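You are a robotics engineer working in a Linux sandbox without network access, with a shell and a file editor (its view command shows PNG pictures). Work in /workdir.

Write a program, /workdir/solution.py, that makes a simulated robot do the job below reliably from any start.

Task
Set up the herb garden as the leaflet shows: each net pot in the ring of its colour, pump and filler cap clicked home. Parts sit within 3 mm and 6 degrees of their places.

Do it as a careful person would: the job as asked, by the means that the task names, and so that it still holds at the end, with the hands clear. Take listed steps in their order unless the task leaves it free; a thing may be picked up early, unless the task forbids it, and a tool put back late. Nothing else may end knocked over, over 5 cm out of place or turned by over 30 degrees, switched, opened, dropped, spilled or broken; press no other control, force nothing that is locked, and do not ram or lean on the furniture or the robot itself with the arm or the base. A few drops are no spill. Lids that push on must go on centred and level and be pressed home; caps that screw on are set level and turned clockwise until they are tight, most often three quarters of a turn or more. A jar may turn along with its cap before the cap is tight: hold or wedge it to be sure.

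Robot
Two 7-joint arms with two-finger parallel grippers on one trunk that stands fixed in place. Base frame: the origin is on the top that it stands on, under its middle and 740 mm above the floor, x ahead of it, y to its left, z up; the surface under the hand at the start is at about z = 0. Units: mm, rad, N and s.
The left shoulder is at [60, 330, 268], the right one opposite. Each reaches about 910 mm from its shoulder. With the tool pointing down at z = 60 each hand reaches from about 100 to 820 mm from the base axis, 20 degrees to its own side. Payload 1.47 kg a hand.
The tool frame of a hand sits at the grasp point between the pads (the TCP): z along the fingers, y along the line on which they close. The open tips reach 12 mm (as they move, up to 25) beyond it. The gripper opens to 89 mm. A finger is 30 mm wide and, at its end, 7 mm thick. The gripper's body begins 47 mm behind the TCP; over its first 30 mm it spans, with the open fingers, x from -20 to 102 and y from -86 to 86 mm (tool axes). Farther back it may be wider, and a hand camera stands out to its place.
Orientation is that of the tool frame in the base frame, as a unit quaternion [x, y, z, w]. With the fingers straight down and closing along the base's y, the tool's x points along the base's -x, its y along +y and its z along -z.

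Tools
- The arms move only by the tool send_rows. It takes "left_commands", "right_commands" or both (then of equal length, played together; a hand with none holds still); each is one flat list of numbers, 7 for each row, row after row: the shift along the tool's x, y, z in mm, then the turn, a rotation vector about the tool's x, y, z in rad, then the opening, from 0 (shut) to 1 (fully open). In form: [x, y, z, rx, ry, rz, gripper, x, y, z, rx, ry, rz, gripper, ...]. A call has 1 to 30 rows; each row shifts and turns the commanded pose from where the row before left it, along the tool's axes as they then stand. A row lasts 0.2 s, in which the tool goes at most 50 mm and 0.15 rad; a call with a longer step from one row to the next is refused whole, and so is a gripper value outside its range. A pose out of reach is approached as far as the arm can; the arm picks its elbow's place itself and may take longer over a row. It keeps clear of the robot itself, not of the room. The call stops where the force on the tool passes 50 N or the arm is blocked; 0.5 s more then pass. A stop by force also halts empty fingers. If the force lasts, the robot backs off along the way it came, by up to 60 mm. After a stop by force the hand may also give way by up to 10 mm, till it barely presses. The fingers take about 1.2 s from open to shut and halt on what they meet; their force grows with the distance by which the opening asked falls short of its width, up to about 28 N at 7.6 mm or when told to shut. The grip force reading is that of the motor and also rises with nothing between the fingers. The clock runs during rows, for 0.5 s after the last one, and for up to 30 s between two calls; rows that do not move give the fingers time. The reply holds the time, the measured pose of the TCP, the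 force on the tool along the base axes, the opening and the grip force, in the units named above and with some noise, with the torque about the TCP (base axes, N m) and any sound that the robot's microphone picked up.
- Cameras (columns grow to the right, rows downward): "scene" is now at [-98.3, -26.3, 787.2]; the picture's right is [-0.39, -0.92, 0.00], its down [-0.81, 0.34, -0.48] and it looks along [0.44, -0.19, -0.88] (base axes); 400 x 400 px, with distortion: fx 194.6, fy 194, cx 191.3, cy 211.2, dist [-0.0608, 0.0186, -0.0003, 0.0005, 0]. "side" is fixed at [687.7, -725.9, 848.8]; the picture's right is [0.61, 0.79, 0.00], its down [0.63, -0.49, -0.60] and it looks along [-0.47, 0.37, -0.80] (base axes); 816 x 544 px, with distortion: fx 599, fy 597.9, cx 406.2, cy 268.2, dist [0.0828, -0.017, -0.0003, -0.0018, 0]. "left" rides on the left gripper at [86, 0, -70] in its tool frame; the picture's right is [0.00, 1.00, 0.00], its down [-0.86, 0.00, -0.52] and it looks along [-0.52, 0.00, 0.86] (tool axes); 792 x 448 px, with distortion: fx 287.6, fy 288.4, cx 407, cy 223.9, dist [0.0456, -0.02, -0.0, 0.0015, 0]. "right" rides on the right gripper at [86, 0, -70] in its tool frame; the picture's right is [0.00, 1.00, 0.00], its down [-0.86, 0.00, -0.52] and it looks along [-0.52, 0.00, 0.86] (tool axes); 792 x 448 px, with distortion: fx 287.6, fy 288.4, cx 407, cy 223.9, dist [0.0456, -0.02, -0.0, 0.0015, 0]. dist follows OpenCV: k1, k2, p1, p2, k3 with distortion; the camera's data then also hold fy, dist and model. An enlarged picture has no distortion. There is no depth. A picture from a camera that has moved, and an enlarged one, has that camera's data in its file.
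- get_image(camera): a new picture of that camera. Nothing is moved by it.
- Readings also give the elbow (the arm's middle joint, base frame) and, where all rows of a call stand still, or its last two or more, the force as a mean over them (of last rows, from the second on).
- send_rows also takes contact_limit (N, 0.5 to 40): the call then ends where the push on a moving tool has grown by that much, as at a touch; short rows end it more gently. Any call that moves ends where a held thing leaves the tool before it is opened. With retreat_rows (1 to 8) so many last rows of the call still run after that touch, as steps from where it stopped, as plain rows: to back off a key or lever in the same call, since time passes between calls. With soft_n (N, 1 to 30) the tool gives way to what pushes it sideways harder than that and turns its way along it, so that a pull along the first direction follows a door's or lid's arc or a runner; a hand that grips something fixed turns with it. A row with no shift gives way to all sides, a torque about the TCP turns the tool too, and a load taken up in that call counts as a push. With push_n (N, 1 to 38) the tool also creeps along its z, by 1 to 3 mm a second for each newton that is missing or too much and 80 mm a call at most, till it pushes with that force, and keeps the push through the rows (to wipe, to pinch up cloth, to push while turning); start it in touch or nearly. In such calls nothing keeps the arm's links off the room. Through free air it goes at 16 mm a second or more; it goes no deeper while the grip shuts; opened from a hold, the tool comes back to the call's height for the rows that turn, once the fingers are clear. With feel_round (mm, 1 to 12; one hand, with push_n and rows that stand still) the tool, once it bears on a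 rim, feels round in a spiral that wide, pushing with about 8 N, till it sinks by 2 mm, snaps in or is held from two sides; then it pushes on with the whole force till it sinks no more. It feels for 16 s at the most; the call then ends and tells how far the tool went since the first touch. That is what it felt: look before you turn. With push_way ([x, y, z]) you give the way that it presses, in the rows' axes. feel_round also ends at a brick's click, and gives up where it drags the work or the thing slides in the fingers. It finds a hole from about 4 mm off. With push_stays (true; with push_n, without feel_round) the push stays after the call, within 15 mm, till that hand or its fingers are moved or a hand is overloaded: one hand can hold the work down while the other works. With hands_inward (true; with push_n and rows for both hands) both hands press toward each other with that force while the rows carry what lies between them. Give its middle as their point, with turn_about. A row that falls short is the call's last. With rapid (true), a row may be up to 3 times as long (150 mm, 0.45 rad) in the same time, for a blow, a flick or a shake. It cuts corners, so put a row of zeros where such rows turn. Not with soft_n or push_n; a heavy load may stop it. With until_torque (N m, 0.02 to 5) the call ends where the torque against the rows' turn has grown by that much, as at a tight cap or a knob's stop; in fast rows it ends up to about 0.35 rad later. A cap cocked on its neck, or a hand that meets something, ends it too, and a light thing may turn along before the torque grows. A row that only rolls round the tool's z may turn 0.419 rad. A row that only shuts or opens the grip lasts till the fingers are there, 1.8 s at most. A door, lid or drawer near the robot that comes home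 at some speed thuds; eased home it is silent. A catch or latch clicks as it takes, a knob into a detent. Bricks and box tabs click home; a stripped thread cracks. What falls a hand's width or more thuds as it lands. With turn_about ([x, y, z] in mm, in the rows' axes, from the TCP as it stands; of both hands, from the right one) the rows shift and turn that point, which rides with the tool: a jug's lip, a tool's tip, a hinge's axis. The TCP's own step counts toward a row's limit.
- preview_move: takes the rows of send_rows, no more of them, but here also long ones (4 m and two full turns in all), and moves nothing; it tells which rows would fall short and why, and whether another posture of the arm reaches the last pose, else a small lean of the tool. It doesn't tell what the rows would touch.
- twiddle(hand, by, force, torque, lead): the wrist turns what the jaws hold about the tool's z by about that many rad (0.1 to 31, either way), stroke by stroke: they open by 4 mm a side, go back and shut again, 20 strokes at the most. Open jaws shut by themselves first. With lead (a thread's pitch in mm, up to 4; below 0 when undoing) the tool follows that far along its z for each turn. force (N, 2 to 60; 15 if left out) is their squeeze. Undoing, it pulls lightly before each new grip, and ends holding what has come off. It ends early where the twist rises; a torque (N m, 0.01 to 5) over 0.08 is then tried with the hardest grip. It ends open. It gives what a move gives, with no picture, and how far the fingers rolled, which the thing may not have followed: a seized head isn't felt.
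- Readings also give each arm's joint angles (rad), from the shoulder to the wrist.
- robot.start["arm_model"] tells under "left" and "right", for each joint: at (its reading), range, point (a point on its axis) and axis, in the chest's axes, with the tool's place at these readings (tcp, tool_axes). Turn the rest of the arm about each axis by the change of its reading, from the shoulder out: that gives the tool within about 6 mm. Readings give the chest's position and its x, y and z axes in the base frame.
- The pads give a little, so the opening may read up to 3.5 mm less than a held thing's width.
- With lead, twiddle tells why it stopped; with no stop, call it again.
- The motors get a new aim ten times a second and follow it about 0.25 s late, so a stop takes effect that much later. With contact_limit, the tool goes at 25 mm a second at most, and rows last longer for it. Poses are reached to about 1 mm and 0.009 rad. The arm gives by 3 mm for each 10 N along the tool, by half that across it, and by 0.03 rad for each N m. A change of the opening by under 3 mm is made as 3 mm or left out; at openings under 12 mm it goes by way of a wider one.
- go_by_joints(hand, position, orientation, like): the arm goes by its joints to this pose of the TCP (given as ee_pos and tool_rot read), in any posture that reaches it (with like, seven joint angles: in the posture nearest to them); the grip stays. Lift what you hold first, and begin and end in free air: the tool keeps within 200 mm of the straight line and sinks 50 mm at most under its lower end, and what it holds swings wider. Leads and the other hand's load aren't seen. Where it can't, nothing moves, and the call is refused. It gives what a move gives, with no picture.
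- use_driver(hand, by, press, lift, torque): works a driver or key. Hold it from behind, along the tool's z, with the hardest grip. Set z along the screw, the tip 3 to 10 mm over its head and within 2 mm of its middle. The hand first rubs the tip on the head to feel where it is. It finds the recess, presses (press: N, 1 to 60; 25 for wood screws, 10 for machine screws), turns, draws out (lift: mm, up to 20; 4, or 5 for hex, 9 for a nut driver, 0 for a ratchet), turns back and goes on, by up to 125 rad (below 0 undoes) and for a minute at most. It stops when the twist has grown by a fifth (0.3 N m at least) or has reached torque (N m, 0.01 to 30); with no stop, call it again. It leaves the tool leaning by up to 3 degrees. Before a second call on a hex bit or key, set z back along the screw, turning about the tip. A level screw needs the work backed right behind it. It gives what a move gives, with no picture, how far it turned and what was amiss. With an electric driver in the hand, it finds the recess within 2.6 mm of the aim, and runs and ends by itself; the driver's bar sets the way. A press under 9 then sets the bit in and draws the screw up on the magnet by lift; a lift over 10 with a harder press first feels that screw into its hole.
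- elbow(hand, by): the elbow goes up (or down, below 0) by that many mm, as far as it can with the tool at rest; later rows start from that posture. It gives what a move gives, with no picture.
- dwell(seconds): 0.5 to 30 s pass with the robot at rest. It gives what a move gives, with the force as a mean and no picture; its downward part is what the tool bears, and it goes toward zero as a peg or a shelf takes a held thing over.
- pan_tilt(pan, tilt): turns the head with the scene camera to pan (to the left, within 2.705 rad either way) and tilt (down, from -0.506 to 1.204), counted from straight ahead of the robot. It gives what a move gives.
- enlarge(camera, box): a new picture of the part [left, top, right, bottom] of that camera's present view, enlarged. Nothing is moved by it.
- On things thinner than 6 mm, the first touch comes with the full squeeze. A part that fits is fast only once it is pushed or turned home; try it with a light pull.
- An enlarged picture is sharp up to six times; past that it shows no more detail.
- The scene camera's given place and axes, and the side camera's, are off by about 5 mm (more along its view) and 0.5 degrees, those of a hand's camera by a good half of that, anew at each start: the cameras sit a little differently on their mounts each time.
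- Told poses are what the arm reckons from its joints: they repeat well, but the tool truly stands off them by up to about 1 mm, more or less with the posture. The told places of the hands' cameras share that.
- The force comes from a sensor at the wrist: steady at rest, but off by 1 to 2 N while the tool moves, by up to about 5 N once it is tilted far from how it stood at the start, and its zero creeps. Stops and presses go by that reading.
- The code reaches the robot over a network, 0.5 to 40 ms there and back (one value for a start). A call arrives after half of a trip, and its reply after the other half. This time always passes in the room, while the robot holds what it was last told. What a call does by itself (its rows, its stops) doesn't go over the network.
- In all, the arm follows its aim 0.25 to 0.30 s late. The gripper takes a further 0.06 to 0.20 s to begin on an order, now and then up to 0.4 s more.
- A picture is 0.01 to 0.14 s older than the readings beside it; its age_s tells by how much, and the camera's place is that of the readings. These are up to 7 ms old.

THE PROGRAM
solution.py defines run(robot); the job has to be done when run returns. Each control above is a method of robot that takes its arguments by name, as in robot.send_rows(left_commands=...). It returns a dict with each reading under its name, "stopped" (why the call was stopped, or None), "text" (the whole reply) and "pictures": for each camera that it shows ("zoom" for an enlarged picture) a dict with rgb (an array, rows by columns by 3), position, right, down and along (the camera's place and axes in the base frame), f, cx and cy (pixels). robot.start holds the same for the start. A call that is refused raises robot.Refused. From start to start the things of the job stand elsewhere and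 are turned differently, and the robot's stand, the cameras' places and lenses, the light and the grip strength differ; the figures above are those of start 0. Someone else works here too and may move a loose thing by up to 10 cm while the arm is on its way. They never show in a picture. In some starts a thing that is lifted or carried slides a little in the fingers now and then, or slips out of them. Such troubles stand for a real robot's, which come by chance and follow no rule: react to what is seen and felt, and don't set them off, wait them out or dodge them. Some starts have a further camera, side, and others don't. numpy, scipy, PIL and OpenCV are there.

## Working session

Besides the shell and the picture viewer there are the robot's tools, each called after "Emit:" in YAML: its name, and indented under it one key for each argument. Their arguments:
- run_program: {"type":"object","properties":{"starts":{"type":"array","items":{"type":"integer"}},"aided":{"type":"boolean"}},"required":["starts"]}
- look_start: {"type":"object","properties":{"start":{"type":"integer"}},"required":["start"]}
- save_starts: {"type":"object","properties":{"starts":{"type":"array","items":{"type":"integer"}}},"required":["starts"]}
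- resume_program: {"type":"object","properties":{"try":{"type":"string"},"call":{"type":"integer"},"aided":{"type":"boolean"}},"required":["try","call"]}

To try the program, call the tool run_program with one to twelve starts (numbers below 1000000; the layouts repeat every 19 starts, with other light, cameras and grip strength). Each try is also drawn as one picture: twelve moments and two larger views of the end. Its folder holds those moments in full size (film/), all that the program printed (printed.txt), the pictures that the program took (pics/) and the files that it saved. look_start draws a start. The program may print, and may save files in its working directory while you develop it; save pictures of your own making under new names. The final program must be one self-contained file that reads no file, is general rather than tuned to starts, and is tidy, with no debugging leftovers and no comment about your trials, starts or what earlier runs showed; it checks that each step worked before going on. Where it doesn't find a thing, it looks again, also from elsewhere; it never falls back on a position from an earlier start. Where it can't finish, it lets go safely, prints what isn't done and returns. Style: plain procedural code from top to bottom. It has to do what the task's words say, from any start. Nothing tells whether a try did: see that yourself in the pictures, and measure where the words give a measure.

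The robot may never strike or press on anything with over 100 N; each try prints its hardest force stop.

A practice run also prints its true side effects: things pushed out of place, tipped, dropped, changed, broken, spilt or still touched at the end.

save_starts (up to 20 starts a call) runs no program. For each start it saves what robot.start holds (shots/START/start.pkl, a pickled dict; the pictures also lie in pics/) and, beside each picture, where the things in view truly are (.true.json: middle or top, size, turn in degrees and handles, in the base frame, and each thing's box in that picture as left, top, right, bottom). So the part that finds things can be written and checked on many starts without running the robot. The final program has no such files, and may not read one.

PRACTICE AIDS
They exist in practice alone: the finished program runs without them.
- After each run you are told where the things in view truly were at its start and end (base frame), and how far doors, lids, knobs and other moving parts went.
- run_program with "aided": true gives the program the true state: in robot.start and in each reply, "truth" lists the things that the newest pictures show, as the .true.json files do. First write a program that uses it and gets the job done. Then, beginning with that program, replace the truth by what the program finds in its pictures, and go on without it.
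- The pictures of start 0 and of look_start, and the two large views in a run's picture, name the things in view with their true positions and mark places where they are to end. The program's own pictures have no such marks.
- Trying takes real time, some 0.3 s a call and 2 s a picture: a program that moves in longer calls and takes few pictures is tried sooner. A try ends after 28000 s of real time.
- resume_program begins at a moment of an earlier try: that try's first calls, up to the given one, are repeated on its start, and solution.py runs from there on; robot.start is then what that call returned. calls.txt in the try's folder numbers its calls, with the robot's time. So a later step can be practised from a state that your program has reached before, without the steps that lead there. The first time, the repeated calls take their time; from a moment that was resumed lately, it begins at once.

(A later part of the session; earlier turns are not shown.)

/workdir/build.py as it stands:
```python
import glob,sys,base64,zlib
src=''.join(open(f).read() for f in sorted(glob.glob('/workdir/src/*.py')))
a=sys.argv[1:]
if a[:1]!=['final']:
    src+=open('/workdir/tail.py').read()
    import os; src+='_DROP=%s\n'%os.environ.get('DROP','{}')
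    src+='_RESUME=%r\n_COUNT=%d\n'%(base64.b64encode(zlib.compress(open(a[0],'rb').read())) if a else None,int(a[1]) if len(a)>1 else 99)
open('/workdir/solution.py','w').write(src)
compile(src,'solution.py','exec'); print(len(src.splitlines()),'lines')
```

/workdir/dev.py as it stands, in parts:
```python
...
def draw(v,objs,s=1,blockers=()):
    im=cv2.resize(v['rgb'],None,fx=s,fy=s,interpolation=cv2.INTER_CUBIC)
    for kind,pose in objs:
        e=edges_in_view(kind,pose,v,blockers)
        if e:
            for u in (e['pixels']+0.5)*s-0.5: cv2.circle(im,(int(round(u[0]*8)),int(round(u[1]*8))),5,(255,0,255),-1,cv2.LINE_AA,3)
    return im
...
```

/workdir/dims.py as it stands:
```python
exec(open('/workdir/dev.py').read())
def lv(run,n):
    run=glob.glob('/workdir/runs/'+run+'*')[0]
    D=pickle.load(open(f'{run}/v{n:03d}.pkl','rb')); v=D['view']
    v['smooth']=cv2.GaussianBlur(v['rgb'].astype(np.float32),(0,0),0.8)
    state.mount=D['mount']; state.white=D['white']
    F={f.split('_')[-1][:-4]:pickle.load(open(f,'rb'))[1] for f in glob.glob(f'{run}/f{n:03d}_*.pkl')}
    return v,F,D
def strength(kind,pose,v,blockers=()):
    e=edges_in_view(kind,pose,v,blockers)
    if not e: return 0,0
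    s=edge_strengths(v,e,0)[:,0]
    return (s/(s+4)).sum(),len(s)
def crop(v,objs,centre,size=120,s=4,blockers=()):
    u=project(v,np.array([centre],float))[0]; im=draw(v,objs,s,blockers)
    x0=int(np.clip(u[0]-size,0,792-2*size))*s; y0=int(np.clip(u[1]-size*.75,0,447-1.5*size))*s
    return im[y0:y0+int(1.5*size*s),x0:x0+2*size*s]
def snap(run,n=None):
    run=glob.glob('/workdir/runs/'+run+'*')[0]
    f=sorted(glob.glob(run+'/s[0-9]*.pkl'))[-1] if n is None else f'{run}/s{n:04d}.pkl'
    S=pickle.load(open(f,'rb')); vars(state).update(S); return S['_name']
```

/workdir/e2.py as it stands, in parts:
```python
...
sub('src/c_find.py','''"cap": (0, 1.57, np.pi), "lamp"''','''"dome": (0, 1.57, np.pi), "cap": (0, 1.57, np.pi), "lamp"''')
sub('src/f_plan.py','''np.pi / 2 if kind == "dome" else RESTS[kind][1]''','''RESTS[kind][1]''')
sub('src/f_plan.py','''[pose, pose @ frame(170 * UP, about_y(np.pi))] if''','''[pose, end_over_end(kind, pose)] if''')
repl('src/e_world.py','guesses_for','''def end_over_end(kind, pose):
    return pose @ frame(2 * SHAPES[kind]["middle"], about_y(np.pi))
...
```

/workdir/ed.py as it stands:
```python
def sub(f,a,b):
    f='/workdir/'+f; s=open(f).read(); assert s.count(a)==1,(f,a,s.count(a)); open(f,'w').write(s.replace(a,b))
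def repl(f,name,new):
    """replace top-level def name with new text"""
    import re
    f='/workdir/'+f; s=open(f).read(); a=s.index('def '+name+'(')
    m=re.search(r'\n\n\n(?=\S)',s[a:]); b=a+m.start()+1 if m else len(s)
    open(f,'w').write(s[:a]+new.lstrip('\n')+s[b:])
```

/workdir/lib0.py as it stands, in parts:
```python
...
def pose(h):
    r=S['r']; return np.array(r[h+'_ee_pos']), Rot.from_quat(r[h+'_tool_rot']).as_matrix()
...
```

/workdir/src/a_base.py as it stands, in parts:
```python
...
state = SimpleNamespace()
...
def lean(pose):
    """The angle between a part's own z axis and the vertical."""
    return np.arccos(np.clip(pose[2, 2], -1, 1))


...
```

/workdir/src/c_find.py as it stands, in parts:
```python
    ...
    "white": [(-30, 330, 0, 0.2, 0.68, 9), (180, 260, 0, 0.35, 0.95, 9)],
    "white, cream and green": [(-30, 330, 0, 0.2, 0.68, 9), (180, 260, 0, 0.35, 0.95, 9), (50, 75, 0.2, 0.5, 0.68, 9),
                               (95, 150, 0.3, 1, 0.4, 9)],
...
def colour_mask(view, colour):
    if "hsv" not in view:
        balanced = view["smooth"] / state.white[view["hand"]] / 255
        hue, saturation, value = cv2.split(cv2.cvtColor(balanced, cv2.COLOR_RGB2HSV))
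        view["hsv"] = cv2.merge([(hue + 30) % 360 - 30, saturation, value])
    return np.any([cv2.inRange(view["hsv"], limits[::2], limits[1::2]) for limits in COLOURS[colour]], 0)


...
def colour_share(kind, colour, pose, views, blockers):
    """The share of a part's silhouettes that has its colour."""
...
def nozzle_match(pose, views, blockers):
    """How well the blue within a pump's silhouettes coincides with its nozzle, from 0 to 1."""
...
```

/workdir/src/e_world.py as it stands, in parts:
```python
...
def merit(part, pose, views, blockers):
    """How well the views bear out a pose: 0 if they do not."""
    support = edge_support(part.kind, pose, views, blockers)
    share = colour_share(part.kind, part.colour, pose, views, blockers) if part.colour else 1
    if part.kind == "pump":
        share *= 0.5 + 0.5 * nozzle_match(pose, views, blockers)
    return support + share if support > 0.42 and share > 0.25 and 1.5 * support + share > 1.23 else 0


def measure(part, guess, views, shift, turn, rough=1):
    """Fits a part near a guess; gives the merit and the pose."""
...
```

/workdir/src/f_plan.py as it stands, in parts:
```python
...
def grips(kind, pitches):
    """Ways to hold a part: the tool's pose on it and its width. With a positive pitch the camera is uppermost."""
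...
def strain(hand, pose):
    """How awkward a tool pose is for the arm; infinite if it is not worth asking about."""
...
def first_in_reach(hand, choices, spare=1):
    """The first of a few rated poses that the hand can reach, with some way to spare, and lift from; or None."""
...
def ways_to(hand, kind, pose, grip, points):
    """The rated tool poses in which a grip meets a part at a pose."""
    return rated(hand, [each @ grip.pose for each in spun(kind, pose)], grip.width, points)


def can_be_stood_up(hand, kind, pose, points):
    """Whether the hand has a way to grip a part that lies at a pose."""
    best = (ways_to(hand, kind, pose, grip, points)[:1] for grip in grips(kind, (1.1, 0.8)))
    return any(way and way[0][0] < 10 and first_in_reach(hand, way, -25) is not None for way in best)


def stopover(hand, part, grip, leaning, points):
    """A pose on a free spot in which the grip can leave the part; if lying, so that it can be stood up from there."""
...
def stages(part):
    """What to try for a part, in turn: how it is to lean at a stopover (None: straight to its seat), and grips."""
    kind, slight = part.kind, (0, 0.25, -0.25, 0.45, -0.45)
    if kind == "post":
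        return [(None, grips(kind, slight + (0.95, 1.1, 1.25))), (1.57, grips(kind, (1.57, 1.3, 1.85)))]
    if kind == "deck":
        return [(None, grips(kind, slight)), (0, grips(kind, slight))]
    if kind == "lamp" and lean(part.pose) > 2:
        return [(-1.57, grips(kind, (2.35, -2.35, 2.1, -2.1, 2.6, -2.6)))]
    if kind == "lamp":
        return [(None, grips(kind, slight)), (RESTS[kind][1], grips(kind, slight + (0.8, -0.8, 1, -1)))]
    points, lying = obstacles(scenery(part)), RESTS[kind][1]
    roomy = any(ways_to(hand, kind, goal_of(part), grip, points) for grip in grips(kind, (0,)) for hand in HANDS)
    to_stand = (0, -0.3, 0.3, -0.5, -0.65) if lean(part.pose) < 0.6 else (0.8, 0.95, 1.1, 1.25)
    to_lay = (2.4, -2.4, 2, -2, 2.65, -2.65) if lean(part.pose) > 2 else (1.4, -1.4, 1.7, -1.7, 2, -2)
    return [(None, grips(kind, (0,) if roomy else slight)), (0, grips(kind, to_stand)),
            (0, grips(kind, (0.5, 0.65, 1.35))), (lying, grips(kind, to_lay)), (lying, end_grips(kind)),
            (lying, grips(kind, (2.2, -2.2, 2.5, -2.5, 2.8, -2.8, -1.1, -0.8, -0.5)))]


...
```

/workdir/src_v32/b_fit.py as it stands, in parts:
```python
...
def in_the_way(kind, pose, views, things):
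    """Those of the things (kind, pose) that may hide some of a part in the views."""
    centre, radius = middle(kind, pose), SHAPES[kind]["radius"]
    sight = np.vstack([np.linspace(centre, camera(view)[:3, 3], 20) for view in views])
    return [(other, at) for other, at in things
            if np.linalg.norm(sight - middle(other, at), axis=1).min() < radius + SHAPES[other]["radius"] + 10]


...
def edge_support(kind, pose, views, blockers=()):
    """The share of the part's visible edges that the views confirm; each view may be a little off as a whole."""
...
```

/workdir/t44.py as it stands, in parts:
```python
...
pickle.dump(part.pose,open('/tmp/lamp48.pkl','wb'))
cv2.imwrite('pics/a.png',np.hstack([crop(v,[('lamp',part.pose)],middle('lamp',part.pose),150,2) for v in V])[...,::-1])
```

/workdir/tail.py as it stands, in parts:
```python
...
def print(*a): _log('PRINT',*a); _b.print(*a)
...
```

```bash
cd /workdir && python - <<'E'
from ed import sub,repl
repl('src/f_plan.py','can_be_stood_up','''
def can_be_stood_up(hand, kind, pose, points):
    """Whether the hand has an easy way to grip a part that lies at a pose."""
    best = (way for grip in grips(kind, (1.1, 0.8)) for way in ways_to(hand, kind, pose, grip, points)[:1])
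    return any(cost < 10 and strain(hand, pick) < 4 and first_in_reach(hand, [(cost, pick)], 12) is not None
               for cost, pick in best)
''')
E
python build.py && timeout 550 python t45.py; python build.py /tmp/s48.pkl
```

```text
1964 lines
pot r tilt0.4 cam-0.3 -> [523.0, -263.0, 14.0] lean 1.38 3s | r tilt0.3 cam-0.3 -> [540.0, -280.0, 0.0] lean 0.00 1s | r tilt0.0 cam+0.0 -> seat 2s
lamp l tilt0.4 cam-0.4 -> [526.0, 599.0, 76.0] lean 1.57 0s | l tilt0.6 cam-0.5 -> [491.0, 607.0, 40.0] lean 0.35 0s | l tilt0.4 cam-0.3 -> seat 0s
039_start38 [340.0, 141.0, 8.0] lean 3.14 -3.1 NONE
039_start38 [400.0, 129.0, 8.0] lean 3.14 -0.4 r tilt0.5 cam-0.5 -> [141.0, -656.0, 76.0] lean 1.57 0s | r tilt1.3 cam+1.0 -> seat 0s
039_start39 [457.0, 540.0, 8.0] lean 3.14 1.0 l tilt0.5 cam-0.5 -> [545.0, 608.0, 76.0] lean 1.57 0s | l tilt0.6 cam-0.5 -> [505.0, 597.0, 40.0] lean 0.35 0s | l tilt0.3 cam+0.3 -> seat 1s
039_start39 [468.0, 499.0, 8.0] lean 3.14 -0.4 l tilt0.5 cam-0.5 -> [545.0, 608.0, 76.0] lean 1.57 0s | l tilt0.6 cam-0.5 -> [505.0, 597.0, 40.0] lean 0.35 0s | l tilt0.3 cam+0.3 -> seat 1s
039_start40 [412.0, 495.0, 8.0] lean 3.14 2.0 NONE
039_start40 [397.0, 480.0, 8.0] lean 3.14 2.7 NONE
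039_start41 [393.0, 552.0, 8.0] lean 3.14 -1.2 NONE
039_start41 [354.0, 598.0, 8.0] lean 3.14 2.6 l tilt0.5 cam-0.5 -> [296.0, 699.0, 76.0] lean 1.57 0s | l tilt1.1 cam+0.9 -> seat 0s
039_start42 [352.0, 248.0, 8.0] lean 3.14 -2.8 r tilt0.5 cam-0.5 -> [588.0, -543.0, 76.0] lean 1.57 1s | r tilt0.6 cam-0.5 -> [548.0, -483.0, 40.0] lean 0.35 0s | r tilt0.3 cam-0.3 -> seat 0s
039_start42 [412.0, 267.0, 8.0] lean 3.14 0.3 NONE
039_start43 [353.0, 458.0, 8.0] lean 3.14 -1.6 l tilt0.5 cam-0.5 -> [528.0, 585.0, 76.0] lean 1.57 1s | l tilt0.6 cam-0.5 -> [490.0, 578.0, 40.0] lean 0.35 0s | l tilt0.3 cam-0.3 -> seat 0s
039_start43 [324.0, 482.0, 8.0] lean 3.14 -2.9 NONE
039_start44 [442.0, 259.0, 8.0] lean 3.14 2.1 l tilt0.5 cam-0.5 -> [460.0, 426.0, 76.0] lean 1.57 0s | l tilt1.1 cam+0.9 -> seat 0s
039_start44 [463.0, 201.0, 8.0] lean 3.14 -1.4 l tilt0.5 cam-0.5 -> [552.0, 395.0, 76.0] lean 1.57 1s | l tilt1.1 cam+0.9 -> seat 0s
1964 lines
```

```bash
cd /workdir && python - <<'E'
from ed import sub,repl
sub('src/f_plan.py','grips(kind, slight + (0.8, -0.8, 1, -1)))]','grips(kind, slight + (0.8, -0.8, 1.1, -1.1)))]')
E
python build.py && timeout 550 python t45.py | head -6; python build.py /tmp/s48.pkl
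```

```text
1964 lines
pot r tilt0.4 cam-0.3 -> [523.0, -263.0, 14.0] lean 1.38 3s | r tilt0.3 cam-0.3 -> [540.0, -280.0, 0.0] lean 0.00 1s | r tilt0.0 cam+0.0 -> seat 1s
lamp l tilt0.4 cam-0.4 -> [526.0, 599.0, 76.0] lean 1.57 0s | l tilt0.5 cam-0.5 -> [491.0, 607.0, 40.0] lean 0.35 0s | l tilt0.4 cam-0.3 -> seat 0s
039_start38 [340.0, 141.0, 8.0] lean 3.14 -3.1 NONE
039_start38 [400.0, 129.0, 8.0] lean 3.14 -0.4 r tilt0.5 cam-0.5 -> [141.0, -656.0, 76.0] lean 1.57 0s | r tilt1.3 cam+1.0 -> seat 0s
039_start39 [457.0, 540.0, 8.0] lean 3.14 1.0 l tilt0.5 cam-0.5 -> [545.0, 608.0, 76.0] lean 1.57 0s | l tilt0.5 cam-0.5 -> [505.0, 597.0, 40.0] lean 0.35 0s | l tilt0.4 cam+0.3 -> seat 1s
039_start39 [468.0, 499.0, 8.0] lean 3.14 -0.4 l tilt0.5 cam-0.5 -> [545.0, 608.0, 76.0] lean 1.57 0s | l tilt0.5 cam-0.5 -> [505.0, 597.0, 40.0] lean 0.35 0s | l tilt0.4 cam+0.3 -> seat 1s
1964 linesTraceback (most recent call last):
  File "/workdir/t45.py", line 25, in <module>
    m=middle('lamp',p.pose); p.pose=resting('lamp',np.array([m[0],m[1]+30,8]),np.pi,rng.uniform(-3,3)); print(R[5:],P(p.pose),'%.1f'%heading(p.pose),chain(p),flush=True)
                                                                                                        ~~~~~^^^^^^^^^^^^^^^^^^^^^^^^^^^^^^^^^^^^^^^^^^^^^^^^^^^^^^^^^^^^
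BrokenPipeError: [Errno 32] Broken pipe
Exception ignored on flushing sys.stdout:
BrokenPipeError: [Errno 32] Broken pipe
```

Emit:
resume_program:
  try: "042_start48"
  call: 683
  aided: true

```text
start 48: the program ran to its end; ended at 1398 s after 211 calls; force stops 0; side effects: none; picture: runs/046_start48/film.png
truly, at the start (base frame, mm): red level float middle [322.0, -67.0, 43.0], turned 170.0 degrees; planting deck middle [198.0, 514.0, 32.0], turned -97.0 degrees; green net pot middle [89.0, -183.0, 22.0], turned 69.0 degrees; seed plug middle [345.0, -26.0, 35.0], turned -90.0 degrees; clear dome middle [270.0, -26.0, 26.0], turned -90.0 degrees; purple net pot middle [180.0, -46.0, 30.0], turned 90.0 degrees; seed plug middle [429.0, -163.0, 35.0], turned -65.0 degrees; clear dome middle [270.0, -102.0, 26.0], turned -90.0 degrees; yellow net pot middle [190.0, -254.0, 30.0], turned -90.0 degrees; seed plug middle [327.0, -154.0, 35.0], turned 69.0 degrees; clear dome middle [270.0, -178.0, 26.0], turned -90.0 degrees; orange net pot middle [135.0, 52.0, 22.0], turned -68.0 degrees; seed plug middle [417.0, -273.0, 35.0], turned -48.0 degrees; clear dome middle [291.0, -282.0, 26.0], turned 78.0 degrees; lamp post middle [379.0, 389.0, 93.0], turned -97.0 degrees; grow lamp middle [407.0, 552.0, 28.0], turned -108.0 degrees
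truly, at the end (base frame, mm): red level float middle [225.0, 270.0, 43.0], turned -90.0 degrees; planting deck middle [257.0, 170.0, 68.0], turned -90.0 degrees; green net pot middle [275.0, 254.0, 49.0], turned 26.0 degrees; seed plug middle [276.0, 85.0, 57.0], turned -45.0 degrees; clear dome middle [275.0, 141.0, 79.0], turned -98.0 degrees; purple net pot middle [276.0, 198.0, 49.0], turned 73.0 degrees; seed plug middle [275.0, 254.0, 57.0], turned -27.0 degrees; clear dome middle [276.0, 198.0, 79.0], turned -99.0 degrees; yellow net pot middle [276.0, 142.0, 49.0], turned 14.0 degrees; seed plug middle [276.0, 142.0, 57.0], turned 100.0 degrees; clear dome middle [275.0, 254.0, 79.0], turned -70.0 degrees; orange net pot middle [276.0, 86.0, 49.0], turned -131.0 degrees; seed plug middle [276.0, 197.0, 57.0], turned 15.0 degrees; clear dome middle [276.0, 86.0, 79.0], turned 139.0 degrees; lamp post middle [329.0, 170.0, 105.0], turned -90.0 degrees; grow lamp middle [512.0, 590.0, 44.0], turned 120.0 degrees
the lamp is not where it was
stall
    find_again(part)
    ~~~~~~~~~~^^^^^^
  File "solution.py", line 1209, in find_again
    raise Hopeless(f"the {part.name} is not to be seen")
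<run_path>.Hopeless: the lamp is not to be seen
```

```bash
cd /workdir; grep -v " lamp e0.[0-4]\|joints" runs/046_start48/log.txt | cut -c1-210 | head -30
```

```text
[682 934s] == install lamp
[691 941s]  search lamp [384.1, 547.4, 29.4] yaw 171.7 lean 157.8 16.0s
[700 966s]  search lamp [384.1, 547.4, 29.4] yaw 171.7 lean 157.7 11.4s
[703 966s]  plan lamp [384.1, 547.4, 29.4] yaw 171.7 lean 157.7 -> left w 24.6 pitch 2.35 polar [397.93, 0.57, 57.68, 2.42, -0.26, -0.3] rest [526.4, 599.5, 75.5] yaw -150.0 lean 90.0 0.4s
[706 981s]    v119 lamp e0.69 m1.40 [384.4, 547.2, 28.6] yaw 171.9 lean 158.2 | err [0.4, 0.0, 0.5] true z [0.0, 68.0] tilt 158
[706 981s]    at left [366.9 549.9 122.5] F [0.0, 0.7, -0.4] j [-0.206, -0.309, -0.527, 2.756, 0.377, 0.417, 1.936]
[709 986s]    jaws 14.6 -> 24.8 26.9
[714 996s]    v120 in hand e0.64 d [ 0.6 -0.5 -0.7] [ 4. -2.  1.] | err [-0.2, 0.5, 0.8] true z [29.0, 118.0] tilt 90
[716 999s]    lower off [1.06 0.14 1.23] F [0.0, 0.4, -0.3] 
[720 1002s]  plan lamp [527.4, 599.7, 76.9] yaw -116.0 lean 89.6 -> left w 24.6 pitch 1.10 polar [537.66, 0.52, 82.56, 0.01, 0.0, 0.46] rest [490.5, 607.4, 39.9] yaw -147.2 lean 20.1 0.1s
[723 1005s]    v121 lamp e0.69 m0.00 [529.7, 600.6, 76.2] yaw 30.2 lean 92.1 | err [0.3, 0.5, 1.4] true z [0.0, 89.0] tilt 90
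[723 1005s]    at left [553.  614.  144.3] F [0.2, 0.4, -0.7] j [-0.595, 0.897, 0.147, 0.935, -0.096, 1.782, 0.049]
[723 1005s] PRINT the lamp is not where it was
[732 1013s]  search lamp [528.8, 600.6, 77.0] yaw 35.0 lean 90.7 13.4s
[741 1035s]  search lamp None 9.4s
[741 1035s]  search lamp [528.8, 600.6, 77.0] yaw 35.0 lean 90.7 15.0s
[750 1068s]  search lamp None 8.5s
[750 1068s]  search lamp [528.8, 600.6, 77.0] yaw 35.0 lean 90.7 13.9s
[759 1100s]  search lamp None 8.1s
[797 1138s]  search lamp [527.7, 600.2, 76.3] yaw -146.6 lean 89.7 18.9s
[808 1168s]  search lamp None 8.1s
[808 1168s]  search lamp [527.7, 600.2, 76.3] yaw -146.6 lean 89.7 23.1s
[817 1207s]  search lamp None 8.9s
[817 1207s]  search lamp [527.7, 600.2, 76.3] yaw -146.6 lean 89.7 23.0s
[826 1246s]  search lamp None 8.7s
[864 1284s]  search lamp [527.6, 600.1, 76.1] yaw -146.1 lean 89.7 26.8s
[875 1320s]  search lamp None 8.4s
[875 1320s]  search lamp [527.6, 600.1, 76.1] yaw -146.1 lean 89.7 31.0s
[884 1359s]  search lamp None 7.9s
[884 1359s]  search lamp [527.6, 600.1, 76.1] yaw -146.1 lean 89.7 31.7s
```

```bash
cd /workdir && sed -n 9,23p src/c_find.py; sed -n '/^def colour_share/,/^def nozzle/p' src/c_find.py; cat > t47.py <<'E'
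exec(open('dims.py').read())
snap('046_start48')
v,F,D=lv('046_start48',121); pose=F['lamp']
ims=[]
for n in (121,122,123,124,125,126,127):
    v,_,D=lv('046_start48',n)
    bl=in_the_way('lamp',pose,[v],[e for e in D['scenery'] if e[0]!='lamp'])
    print(n,round(edge_support('lamp',pose,[v],bl),2),round(colour_share('lamp','white, cream and green',pose,[v],bl),2))
    if n in(121,125,126,127):
        im=v['rgb'].copy(); m=colour_mask(v,'white, cream and green'); im2=im.copy(); im2[m]=(255,0,255); ims.append(np.hstack([im,im2]))
cv2.imwrite('pics/a.png',cv2.resize(np.vstack(ims),None,fx=.7,fy=.7)[...,::-1])
E
python t47.py
```

```text
COLOURS = {
    "green": [(95, 150, 0.4, 1, 0.04, 9)],
    "purple": [(250, 310, 0.4, 1, 0.03, 9)],
    "yellow": [(43, 72, 0.52, 1, 0.25, 9), (31, 43, 0.78, 1, 0.2, 9)],
    "orange": [(4, 33, 0.7, 1, 0.2, 9)],
    "red": [(-14, 8, 0.5, 1, 0.22, 9)],
    "brown": [(5, 28, 0.35, 0.92, 0.2, 0.56), (0, 35, 0.4, 1, 0.03, 0.2)],
    "blue": [(200, 240, 0.32, 1, 0.12, 9), (205, 235, 0.22, 1, 0.7, 9)],
    "black and blue": [(-30, 45, 0, 0.35, 0, 0.55), (180, 330, 0, 0.35, 0, 0.55), (-30, 330, 0, 0.8, 0, 0.16),
                       (200, 240, 0.32, 1, 0.12, 9)],
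    "white": [(-30, 330, 0, 0.2, 0.68, 9), (180, 260, 0, 0.35, 0.95, 9)],
    "white, cream and green": [(-30, 330, 0, 0.2, 0.68, 9), (180, 260, 0, 0.35, 0.95, 9), (50, 75, 0.2, 0.5, 0.68, 9),
                               (95, 150, 0.3, 1, 0.4, 9)],
}
# How far each kind of part leans in the ways in which it can come to rest.
def colour_share(kind, colour, pose, views, blockers):
    """The share of a part's silhouettes that has its colour."""
    inside = matching = 0
    for view in views:
        points = apply(pose, SHAPES[kind]["inside"])
        columns, rows = project(view, points[in_sight(view, points, blockers)]).round().astype(int).T
        if len(rows):
            inside, matching = inside + len(rows), matching + colour_mask(view, colour)[rows, columns].sum()
    return matching / (inside + 5)


def nozzle_match(pose, views, blockers):
121 0.69 0.13
122 0.38 0.71
123 0.67 0.47
124 0.38 0.7
125 0.37 0.74
126 0.56 0.48
127 0.33 0.67
```

View /workdir/pics/a.png

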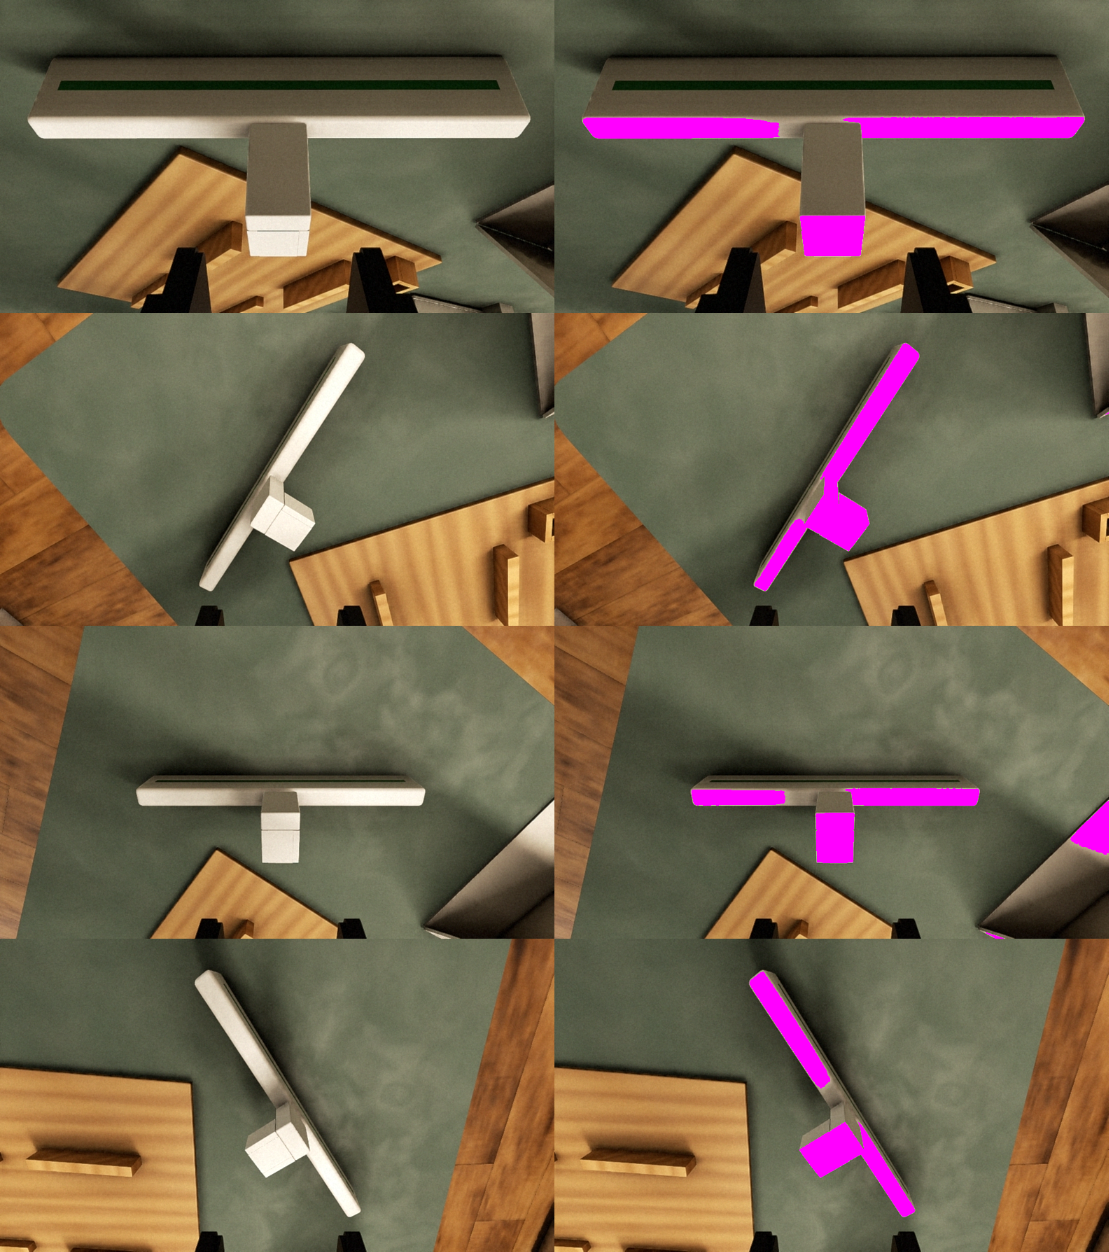

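```bash
cd /workdir && sed -n '/^def edges_in_view/,/^def doubt/p;/^def edge_support/,/^def calibrate/p' src/b_fit.py; cat > t48.py <<'E'
exec(open('dims.py').read())
snap('046_start48'); p=state.parts['lamp']
v,F,D=lv('046_start48',121); pose=F['lamp']
vs=[lv('046_start48',n)[0] for n in (125,126,127)]
s,q=measure(p,pose,vs,3,0.05,rough=2); print(s,q[:3,3].round(1),np.degrees(lean(q)))
for v in vs: print(edge_support('lamp',q,[v]),colour_share('lamp',p.colour,q,[v],()))
cv2.imwrite('pics/a.png',np.vstack([cv2.resize(draw(v,[('lamp',q)],2),None,fx=.6,fy=.6) for v in vs[:2]])[...,::-1])
E
python t48.py
```

```text
def edges_in_view(kind, pose, view, blockers=()):
    """The edge samples of a part that a view shows, or None.

    "rate" is how many pixels an edge moves along its normal for each mm that its point moves.
    """
    shape, seen_from = SHAPES[kind], camera(view)
    rays = apply(inverse(pose), seen_from[:3, 3]) - shape["points"]
    first, second = (rays * shape["first"]).sum(1) > 0, (rays * shape["second"]).sum(1) > 0
    chosen = np.flatnonzero((first != second) | (first & shape["sharp"]))
    chosen = chosen[in_sight(view, apply(pose, shape["points"][chosen]), [(kind, pose), *blockers])]
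    if len(chosen) < 8:
        return None
    points = apply(pose, shape["points"][chosen])
    pixels = project(view, points)
    along, darker = (project(view, points + 0.1 * shape[key][chosen] @ pose[:3, :3].T) - pixels
                     for key in ("ways", "darker"))
    normals = unit(along)[:, ::-1] * [-1, 1]
    local = apply(inverse(seen_from), points)
    rate = view["f"] / local[:, 2:] * np.column_stack([normals, -(normals * local[:, :2]).sum(1) / local[:, 2]])
    return {"points": points, "pixels": pixels, "normals": normals, "rate": rate @ seen_from[:3, :3].T,
            "falling": np.sign((darker * normals).sum(1)), "scale": view["f"] / np.median(local[:, 2])}


def edge_strengths(view, edges, count, step=1.0):
    """The change of colour across each edge sample, at offsets of -count to count steps along its normal."""
    offsets = np.arange(-count - 1, count + 2)[None, :, None] * step
    normals = edges["normals"]
    scan = edges["pixels"][:, None] + offsets * normals[:, None]
    colours = sum(cv2.remap(view["smooth"], (scan + beside * normals[:, None, ::-1] * [1, -1]).astype(np.float32),
                            None, cv2.INTER_LINEAR, borderMode=cv2.BORDER_REPLICATE) for beside in (-1.5, 0, 1.5))
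    change = (colours[:, 2:] - colours[:, :-2]) / 6
    falling = edges["falling"][:, None]
    return np.where(falling == 0, np.linalg.norm(change, axis=2), np.maximum(0, -falling * change.sum(2) / 1.7))


def edge_offsets(view, edges, count):
    """For each edge sample, the offset (pixels) of the likeliest edge near it, and how sure that edge is."""
    strength = edge_strengths(view, edges, count + 1)
    inner, offsets = strength[:, 1:-1], np.arange(-count, count + 1)
    crests = (inner >= strength[:, :-2]) & (inner > strength[:, 2:]) & (inner > 1.5)
    scores = crests * np.sqrt(np.minimum(inner, 20)) * np.exp(-0.5 * (offsets / (0.6 * count)) ** 2)
    rows, best = np.arange(len(scores)), scores.argmax(1)
    before, peak, after = (strength[rows, best + k] for k in range(3))
    found = scores[rows, best] > 0
    offset = offsets[best] + 0.5 * (before - after) / np.minimum(before - 2 * peak + after, -1e-6)
    return found * offset, found * np.minimum(peak / 6, 1)


def doubt(shift, turn, shift_axes=np.eye(3), turn_axes=np.eye(3)):
def edge_support(kind, pose, views, blockers=()):
    """The share of the part's visible edges that the views confirm; each view may be a little off as a whole."""
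    votes, total = 0, 10
    for view in views:
        edges = edges_in_view(kind, pose, view, blockers)
        if edges:
            slack = max(1.0, 0.35 * edges["scale"])
            offset, sure = edge_offsets(view, edges, int(2 * slack) + 2)
            shifts = grid(*[np.linspace(-1.2, 1.2, 7) * slack] * 2)[:, :2]
            votes += ((np.abs(offset - shifts @ edges["normals"].T) < 0.8 * slack) @ np.minimum(1, 2 * sure)).max()
            total += len(offset)
    return votes / total


def calibrate(hand, tank, views):
1.2535224324102217 [528.3 600.3  76.2] 90.37763536551591
0.6734672180637247 0.73904576436222
0.6781897604151926 0.47030185004868547
0.5170599019121136 0.6562804284323271
```

```bash
cd /workdir && python - <<'E'
from ed import sub,repl
sub('src/e_world.py','''        share *= 0.5 + 0.5 * nozzle_match(pose, views, blockers)
''','''        share *= 0.5 + 0.5 * nozzle_match(pose, views, blockers)
    if part.kind == "lamp":
        share = np.sqrt(share)  # Its faces look grey where they are in shade.
''')
E
python build.py; cat t43.py; timeout 560 python t43.py 042 2>&1 | tail -20
```

```text
1966 lines
# offline survey search on saved runs; prints errors against truth and the pump/cap results
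exec(open('dims.py').read())
import sys
for R in sorted(sum((glob.glob('runs/'+a+'*') for a in sys.argv[1:]),[])):
    first=sorted(glob.glob(R+'/s[0-9]*.pkl'))[0]; vars(state).update(pickle.load(open(first,'rb'))); mount,white=state.mount,state.white
    L=[lv(R[5:],n) for n in range(1,13)]; V=[l[0] for l in L]; state.mount,state.white=mount,white
    old={n:p.pose for n,p in state.parts.items()}; state.fixtures=[f for f in state.fixtures if f[0]!='rack']
    for p in state.parts.values():
        p.base=None
        if p.kind not in('tank','post'): p.pose=None
    out=[]
    for p in state.parts.values():
        if p.kind in('tank','dome'): continue
        if p.colour is None: p.pose=old[p.name]; continue
        search(p,V,state.table)
        olds=[q for n,q in old.items() if q is not None and state.parts[n].kind==p.kind]
        if p.pose is None: out.append(p.name+' NONE'); continue
        d=min((np.linalg.norm(middle(p.kind,p.pose)-middle(p.kind,q))+20*abs(lean(p.pose)-lean(q)) for q in olds),default=999)
        if d>3: out.append(f"{p.name} {middle(p.kind,p.pose).round(0)} l{lean(p.pose):.2f} d{d:.0f}")
    print(R[5:],out,flush=True)
    search(p,V,state.table)
    ~~~~~~^^^^^^^^^^^^^^^^^
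  File "/workdir/src/e_world.py", line 171, in search
    guesses = guesses_for(part, views, area) + [(part.pose, 3, 0.05)] * (part.pose is not None)
              ~~~~~~~~~~~^^^^^^^^^^^^^^^^^^^
  File "/workdir/src/e_world.py", line 163, in guesses_for
    guesses += guesses_by_colour(part, views, area, grounds)
               ~~~~~~~~~~~~~~~~~^^^^^^^^^^^^^^^^^^^^^^^^^^^^
  File "/workdir/src/e_world.py", line 119, in guesses_by_colour
    for each in colour_guesses(kind, part.colour or "white", views, ground, leanings, area, known)]
                ~~~~~~~~~~~~~~^^^^^^^^^^^^^^^^^^^^^^^^^^^^^^^^^^^^^^^^^^^^^^^^^^^^^^^^^^^^^^^^^^^^
  File "/workdir/src/c_find.py", line 187, in colour_guesses
    plans = colour_plans(views, colour, z, blockers)
  File "/workdir/src/c_find.py", line 127, in colour_plans
    image = np.where(colour_mask(view, colour), 1, -0.7).astype(np.float32)
                     ~~~~~~~~~~~^^^^^^^^^^^^^^
  File "/workdir/src/c_find.py", line 120, in colour_mask
    return np.any([cv2.inRange(view["hsv"], limits[::2], limits[1::2]) for limits in COLOURS[colour]], 0)
                                                                                     ~~~~~~~^^^^^^^^
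KeyError: 'white and green'
```

```bash
cd /workdir && sed -i "s/^        p.base=None$/        p.base=None\n        if p.kind=='lamp': p.colour='white, cream and green'\n        if p.kind=='pump': p.colour='black and blue'/" t43.py && timeout 570 python t43.py 042 039 2>&1 | tail -20; python build.py /tmp/s48.pkl
```

```text
039_start38 []
039_start39 []
039_start40 []
039_start41 []
039_start42 []
039_start43 ['pump [415. -25.  28.] l0.00 d223']
039_start44 []
039_start45 []
039_start46 []
039_start47 []
042_start41 []
042_start42 []
042_start43 []
042_start48 []
042_start55 []
042_start56 []
1966 lines
```

Emit:
resume_program:
  try: "042_start48"
  call: 683
  aided: true

```text
start 48: the program ran to its end; ended at 1085 s after 102 calls; force stops 0; side effects: none; picture: runs/047_start48/film.png
truly, at the start (base frame, mm): red level float middle [322.0, -67.0, 43.0], turned 170.0 degrees; planting deck middle [198.0, 514.0, 32.0], turned -97.0 degrees; green net pot middle [89.0, -183.0, 22.0], turned 69.0 degrees; seed plug middle [345.0, -26.0, 35.0], turned -90.0 degrees; clear dome middle [270.0, -26.0, 26.0], turned -90.0 degrees; purple net pot middle [180.0, -46.0, 30.0], turned 90.0 degrees; seed plug middle [429.0, -163.0, 35.0], turned -65.0 degrees; clear dome middle [270.0, -102.0, 26.0], turned -90.0 degrees; yellow net pot middle [190.0, -254.0, 30.0], turned -90.0 degrees; seed plug middle [327.0, -154.0, 35.0], turned 69.0 degrees; clear dome middle [270.0, -178.0, 26.0], turned -90.0 degrees; orange net pot middle [135.0, 52.0, 22.0], turned -68.0 degrees; seed plug middle [417.0, -273.0, 35.0], turned -48.0 degrees; clear dome middle [291.0, -282.0, 26.0], turned 78.0 degrees; lamp post middle [379.0, 389.0, 93.0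], turned -97.0 degrees; grow lamp middle [407.0, 552.0, 28.0], turned -108.0 degrees
truly, at the end (base frame, mm): red level float middle [225.0, 270.0, 43.0], turned -90.0 degrees; planting deck middle [257.0, 170.0, 68.0], turned -90.0 degrees; green net pot middle [275.0, 254.0, 49.0], turned 26.0 degrees; seed plug middle [276.0, 85.0, 57.0], turned -45.0 degrees; clear dome middle [275.0, 141.0, 79.0], turned -98.0 degrees; purple net pot middle [276.0, 198.0, 49.0], turned 73.0 degrees; seed plug middle [275.0, 254.0, 57.0], turned -27.0 degrees; clear dome middle [276.0, 198.0, 79.0], turned -99.0 degrees; yellow net pot middle [276.0, 142.0, 49.0], turned 14.0 degrees; seed plug middle [276.0, 142.0, 57.0], turned 100.0 degrees; clear dome middle [275.0, 254.0, 79.0], turned -70.0 degrees; orange net pot middle [276.0, 86.0, 49.0], turned -131.0 degrees; seed plug middle [276.0, 197.0, 57.0], turned 15.0 degrees; clear dome middle [276.0, 86.0, 79.0], turned 139.0 degrees; lamp post middle [329.0, 170.0, 105.0], turned -90.0 degrees; grow lamp middle [295.0, 170.0, 184.0], turned -90.0 degrees
the post is not where it was
```

```bash
cd /workdir; grep -v " lamp e0.[0-4]\|joints" runs/047_start48/log.txt | cut -c1-200 | head -50; grep -h "search pump" runs/039_start43/log.txt | head -4
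```

```text
[682 934s] == install lamp
[691 941s]  search lamp [384.1, 547.4, 29.5] yaw 171.7 lean 157.7 13.9s
[700 964s]  search lamp [384.1, 547.3, 29.1] yaw 171.7 lean 157.8 10.9s
[703 964s]  plan lamp [384.1, 547.3, 29.1] yaw 171.7 lean 157.8 -> left w 24.6 pitch 2.35 polar [397.85, 0.57, 57.43, 2.42, -0.27, -0.3] rest [526.4, 599.5, 75.5] yaw -150.0 lean 90.0 0.4s
[706 978s]    v119 lamp e0.67 m1.52 [384.5, 547.2, 28.6] yaw 171.8 lean 158.2 | err [0.5, -0.1, 0.5] true z [0.0, 68.0] tilt 158
[706 978s]    at left [366.6 549.7 122.1] F [0.0, 0.6, -0.5] j [-0.209, -0.309, -0.524, 2.758, 0.386, 0.417, 1.93]
[709 983s]    jaws 14.6 -> 24.8 26.9
[714 994s]    v120 in hand e0.67 d [-3.5  0.  -2.6] [ -5. -10.  -0.] | err [-1.1, -0.1, 4.2] true z [24.0, 114.0] tilt 90
[716 996s]    lower off [0.01 0.03 4.48] F [-0.2, 0.6, -0.3] 
[717 997s]    lower off [0.21 0.03 4.48] F [-0.3, 0.5, -0.2] 
[721 1000s]  plan lamp [526.6, 599.6, 80.0] yaw 146.2 lean 89.9 -> left w 24.6 pitch 1.10 polar [536.9, 0.52, 85.67, 0.0, -0.0, 0.47] rest [490.5, 607.4, 39.9] yaw -147.2 lean 20.1 0.1s
[724 1003s]    v121 lamp e0.71 m1.10 [529.4, 601.2, 76.5] yaw 29.5 lean 92.2 | err [0.9, 1.1, 1.7] true z [0.0, 89.0] tilt 90
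[724 1003s]    at left [551.8 614.2 147.3] F [0.1, 0.5, -0.9] j [-0.675, 0.909, 0.311, 0.929, -0.206, 1.801, 0.105]
[727 1008s]    jaws 14.6 -> 24.8 28.1
[731 1013s]    v122 in hand e0.69 d [-0.8 -0.6  1.1] [ 1. 20. -1.] | err [-1.4, 0.2, 0.3] true z [7.0, 71.0] tilt 18
[733 1016s]    lower off [-0.12  0.06  0.57] F [-0.2, 0.5, -0.3] 
[737 1019s]  plan lamp [490.4, 607.5, 40.5] yaw -147.1 lean 20.1 -> left w 24.6 pitch 0.00 polar [531.01, 0.57, 45.61, 0.0, -0.0, 0.35] rest None 0.2s
[740 1022s]    v123 lamp e0.77 m1.64 [490.6, 607.5, 40.0] yaw -147.1 lean 19.2 | err [0.5, 0.2, 0.6] true z [-22.0, 44.0] tilt 21
[740 1022s]    at left [526.6 630.3 110.8] F [0.3, 0.2, -0.9] j [-0.901, 0.756, 0.482, 1.344, -0.288, 1.473, 0.175]
[743 1027s]    jaws 14.6 -> 24.8 27.8
[749 1040s]    v124 in hand e0.66 d [0.1 0.5 1.1] [3. 8. 1.] | err [-0.2, 0.4, -0.6] true z [211.0, 255.0] tilt 2
[749 1040s]    v124 tank e0.90 m1.90 [257.5, 169.8, -0.3] yaw 0.2 lean 0.0 
[749 1040s]    v124 post e0.83 m1.83 [330.2, 170.2, 19.7] yaw 0.1 lean 0.3 | err [0.8, 0.1, -0.3] true z [20.0, 190.0] tilt 0
[753 1045s]    lower off [ 0.14 -0.39  7.82] F [0.2, 0.5, -2.2] 
[754 1047s]    lower 12 1.5 off [ 0.2  -0.3   7.62] F [-0.1, 0.4, -2.7] 
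[757 1050s]    v125 tank e0.68 m1.68 [257.5, 170.0, -0.2] yaw 0.1 lean 0.0 
[757 1050s]    v125 post e0.00 m0.00 [330.0, 170.0, 19.8] yaw 0.1 lean 0.0 | err [1.0, 0.0, -0.2] true z [20.0, 190.0] tilt 1
[757 1050s]   !! seated the post is not where it was
[757 1050s] PRINT the post is not where it was
[757 1050s] == install post
[757 1050s]   !! travel the left hand has no room where it is to go
[757 1050s]   !! travel the left hand has no room where it is to go
[757 1050s]   !! travel the left hand has no room where it is to go
[760 1057s]   !! travel the right hand has no room where it is to go
[760 1057s]   !! travel the right hand has no room where it is to go
[764 1065s]    v126 tank e0.79 m1.79 [256.8, 169.6, -0.2] yaw -0.0 lean 0.1 
[764 1065s]    v126 post e0.85 m1.85 [332.1, 170.0, 19.8] yaw -0.0 lean 1.8 | err [0.4, -0.1, -0.3] true z [20.0, 190.0] tilt 1
[764 1065s]    v126 post e0.79 m1.79 [335.0, 169.9, 19.1] yaw -0.9 lean 3.4 | err [1.0, -0.0, -1.0] true z [20.0, 190.0] tilt 1
[764 1065s]   seated post True [-0.1  0.3 -0. ] lean 1.8
[766 1065s]  plan lamp [329.7, 169.4, 211.3] yaw 0.2 lean 0.3 -> right w 24.6 pitch 0.00 polar [560.02, 1.1, 222.51, -1.1, -0.0, -0.01] rest None 1.4s
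[769 1068s]    v127 lamp e0.52 m1.34 [325.1, 169.6, 212.1] yaw -0.1 lean 2.7 | err [-0.6, -0.4, -0.3] true z [170.0, 215.0] tilt 4
[769 1068s]    at right [312.7 168.9 293.7] F [-0.6, 0.0, -0.3] j [0.316, 0.44, 1.016, 1.492, -0.382, 1.41, 1.346]
[772 1073s]    jaws 14.6 -> 24.8 27.4
[777 1076s]    v128 in hand e0.59 d [-0.2 -0.2 -0.1] [-4. 26.  1.] | err [-0.6, 0.0, -0.3] true z [211.0, 254.0] tilt 3
[777 1076s]    v128 tank e0.93 m1.93 [257.6, 169.7, -0.3] yaw -0.0 lean 0.0 
[777 1076s]    v128 post e0.77 m1.77 [330.2, 169.8, 19.7] yaw 0.2 lean 0.2 | err [-0.0, -0.1, -0.3] true z [20.0, 190.0] tilt 0
[781 1082s]    lower off [ 0.11  0.53 -0.14] F [-1.0, -0.5, -0.2] 
[784 1085s]    v129 tank e0.90 m1.90 [257.2, 169.7, -0.5] yaw -0.0 lean 0.0 
[784 1085s]    v129 post e0.89 m1.89 [330.8, 169.5, 19.4] yaw 0.0 lean 0.7 | err [0.8, -0.1, -0.6] true z [20.0, 190.0] tilt 1
[784 1085s]    v129 lamp e0.69 m1.48 [326.0, 170.4, 204.7] yaw 0.0 lean 3.6 | err [0.7, 0.3, -0.2] true z [163.0, 205.0] tilt 2
[94 103s]  search pump [323.4, 172.2, 2.5] yaw -0.2 lean 9.0 1.6s
[149 211s]  search pump [415.1, -25.9, 8.0] yaw 80.0 lean 0.0 5.5s
[160 230s]  search pump [414.2, -25.5, 8.0] yaw 0.0 lean 0.0 3.1s
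```

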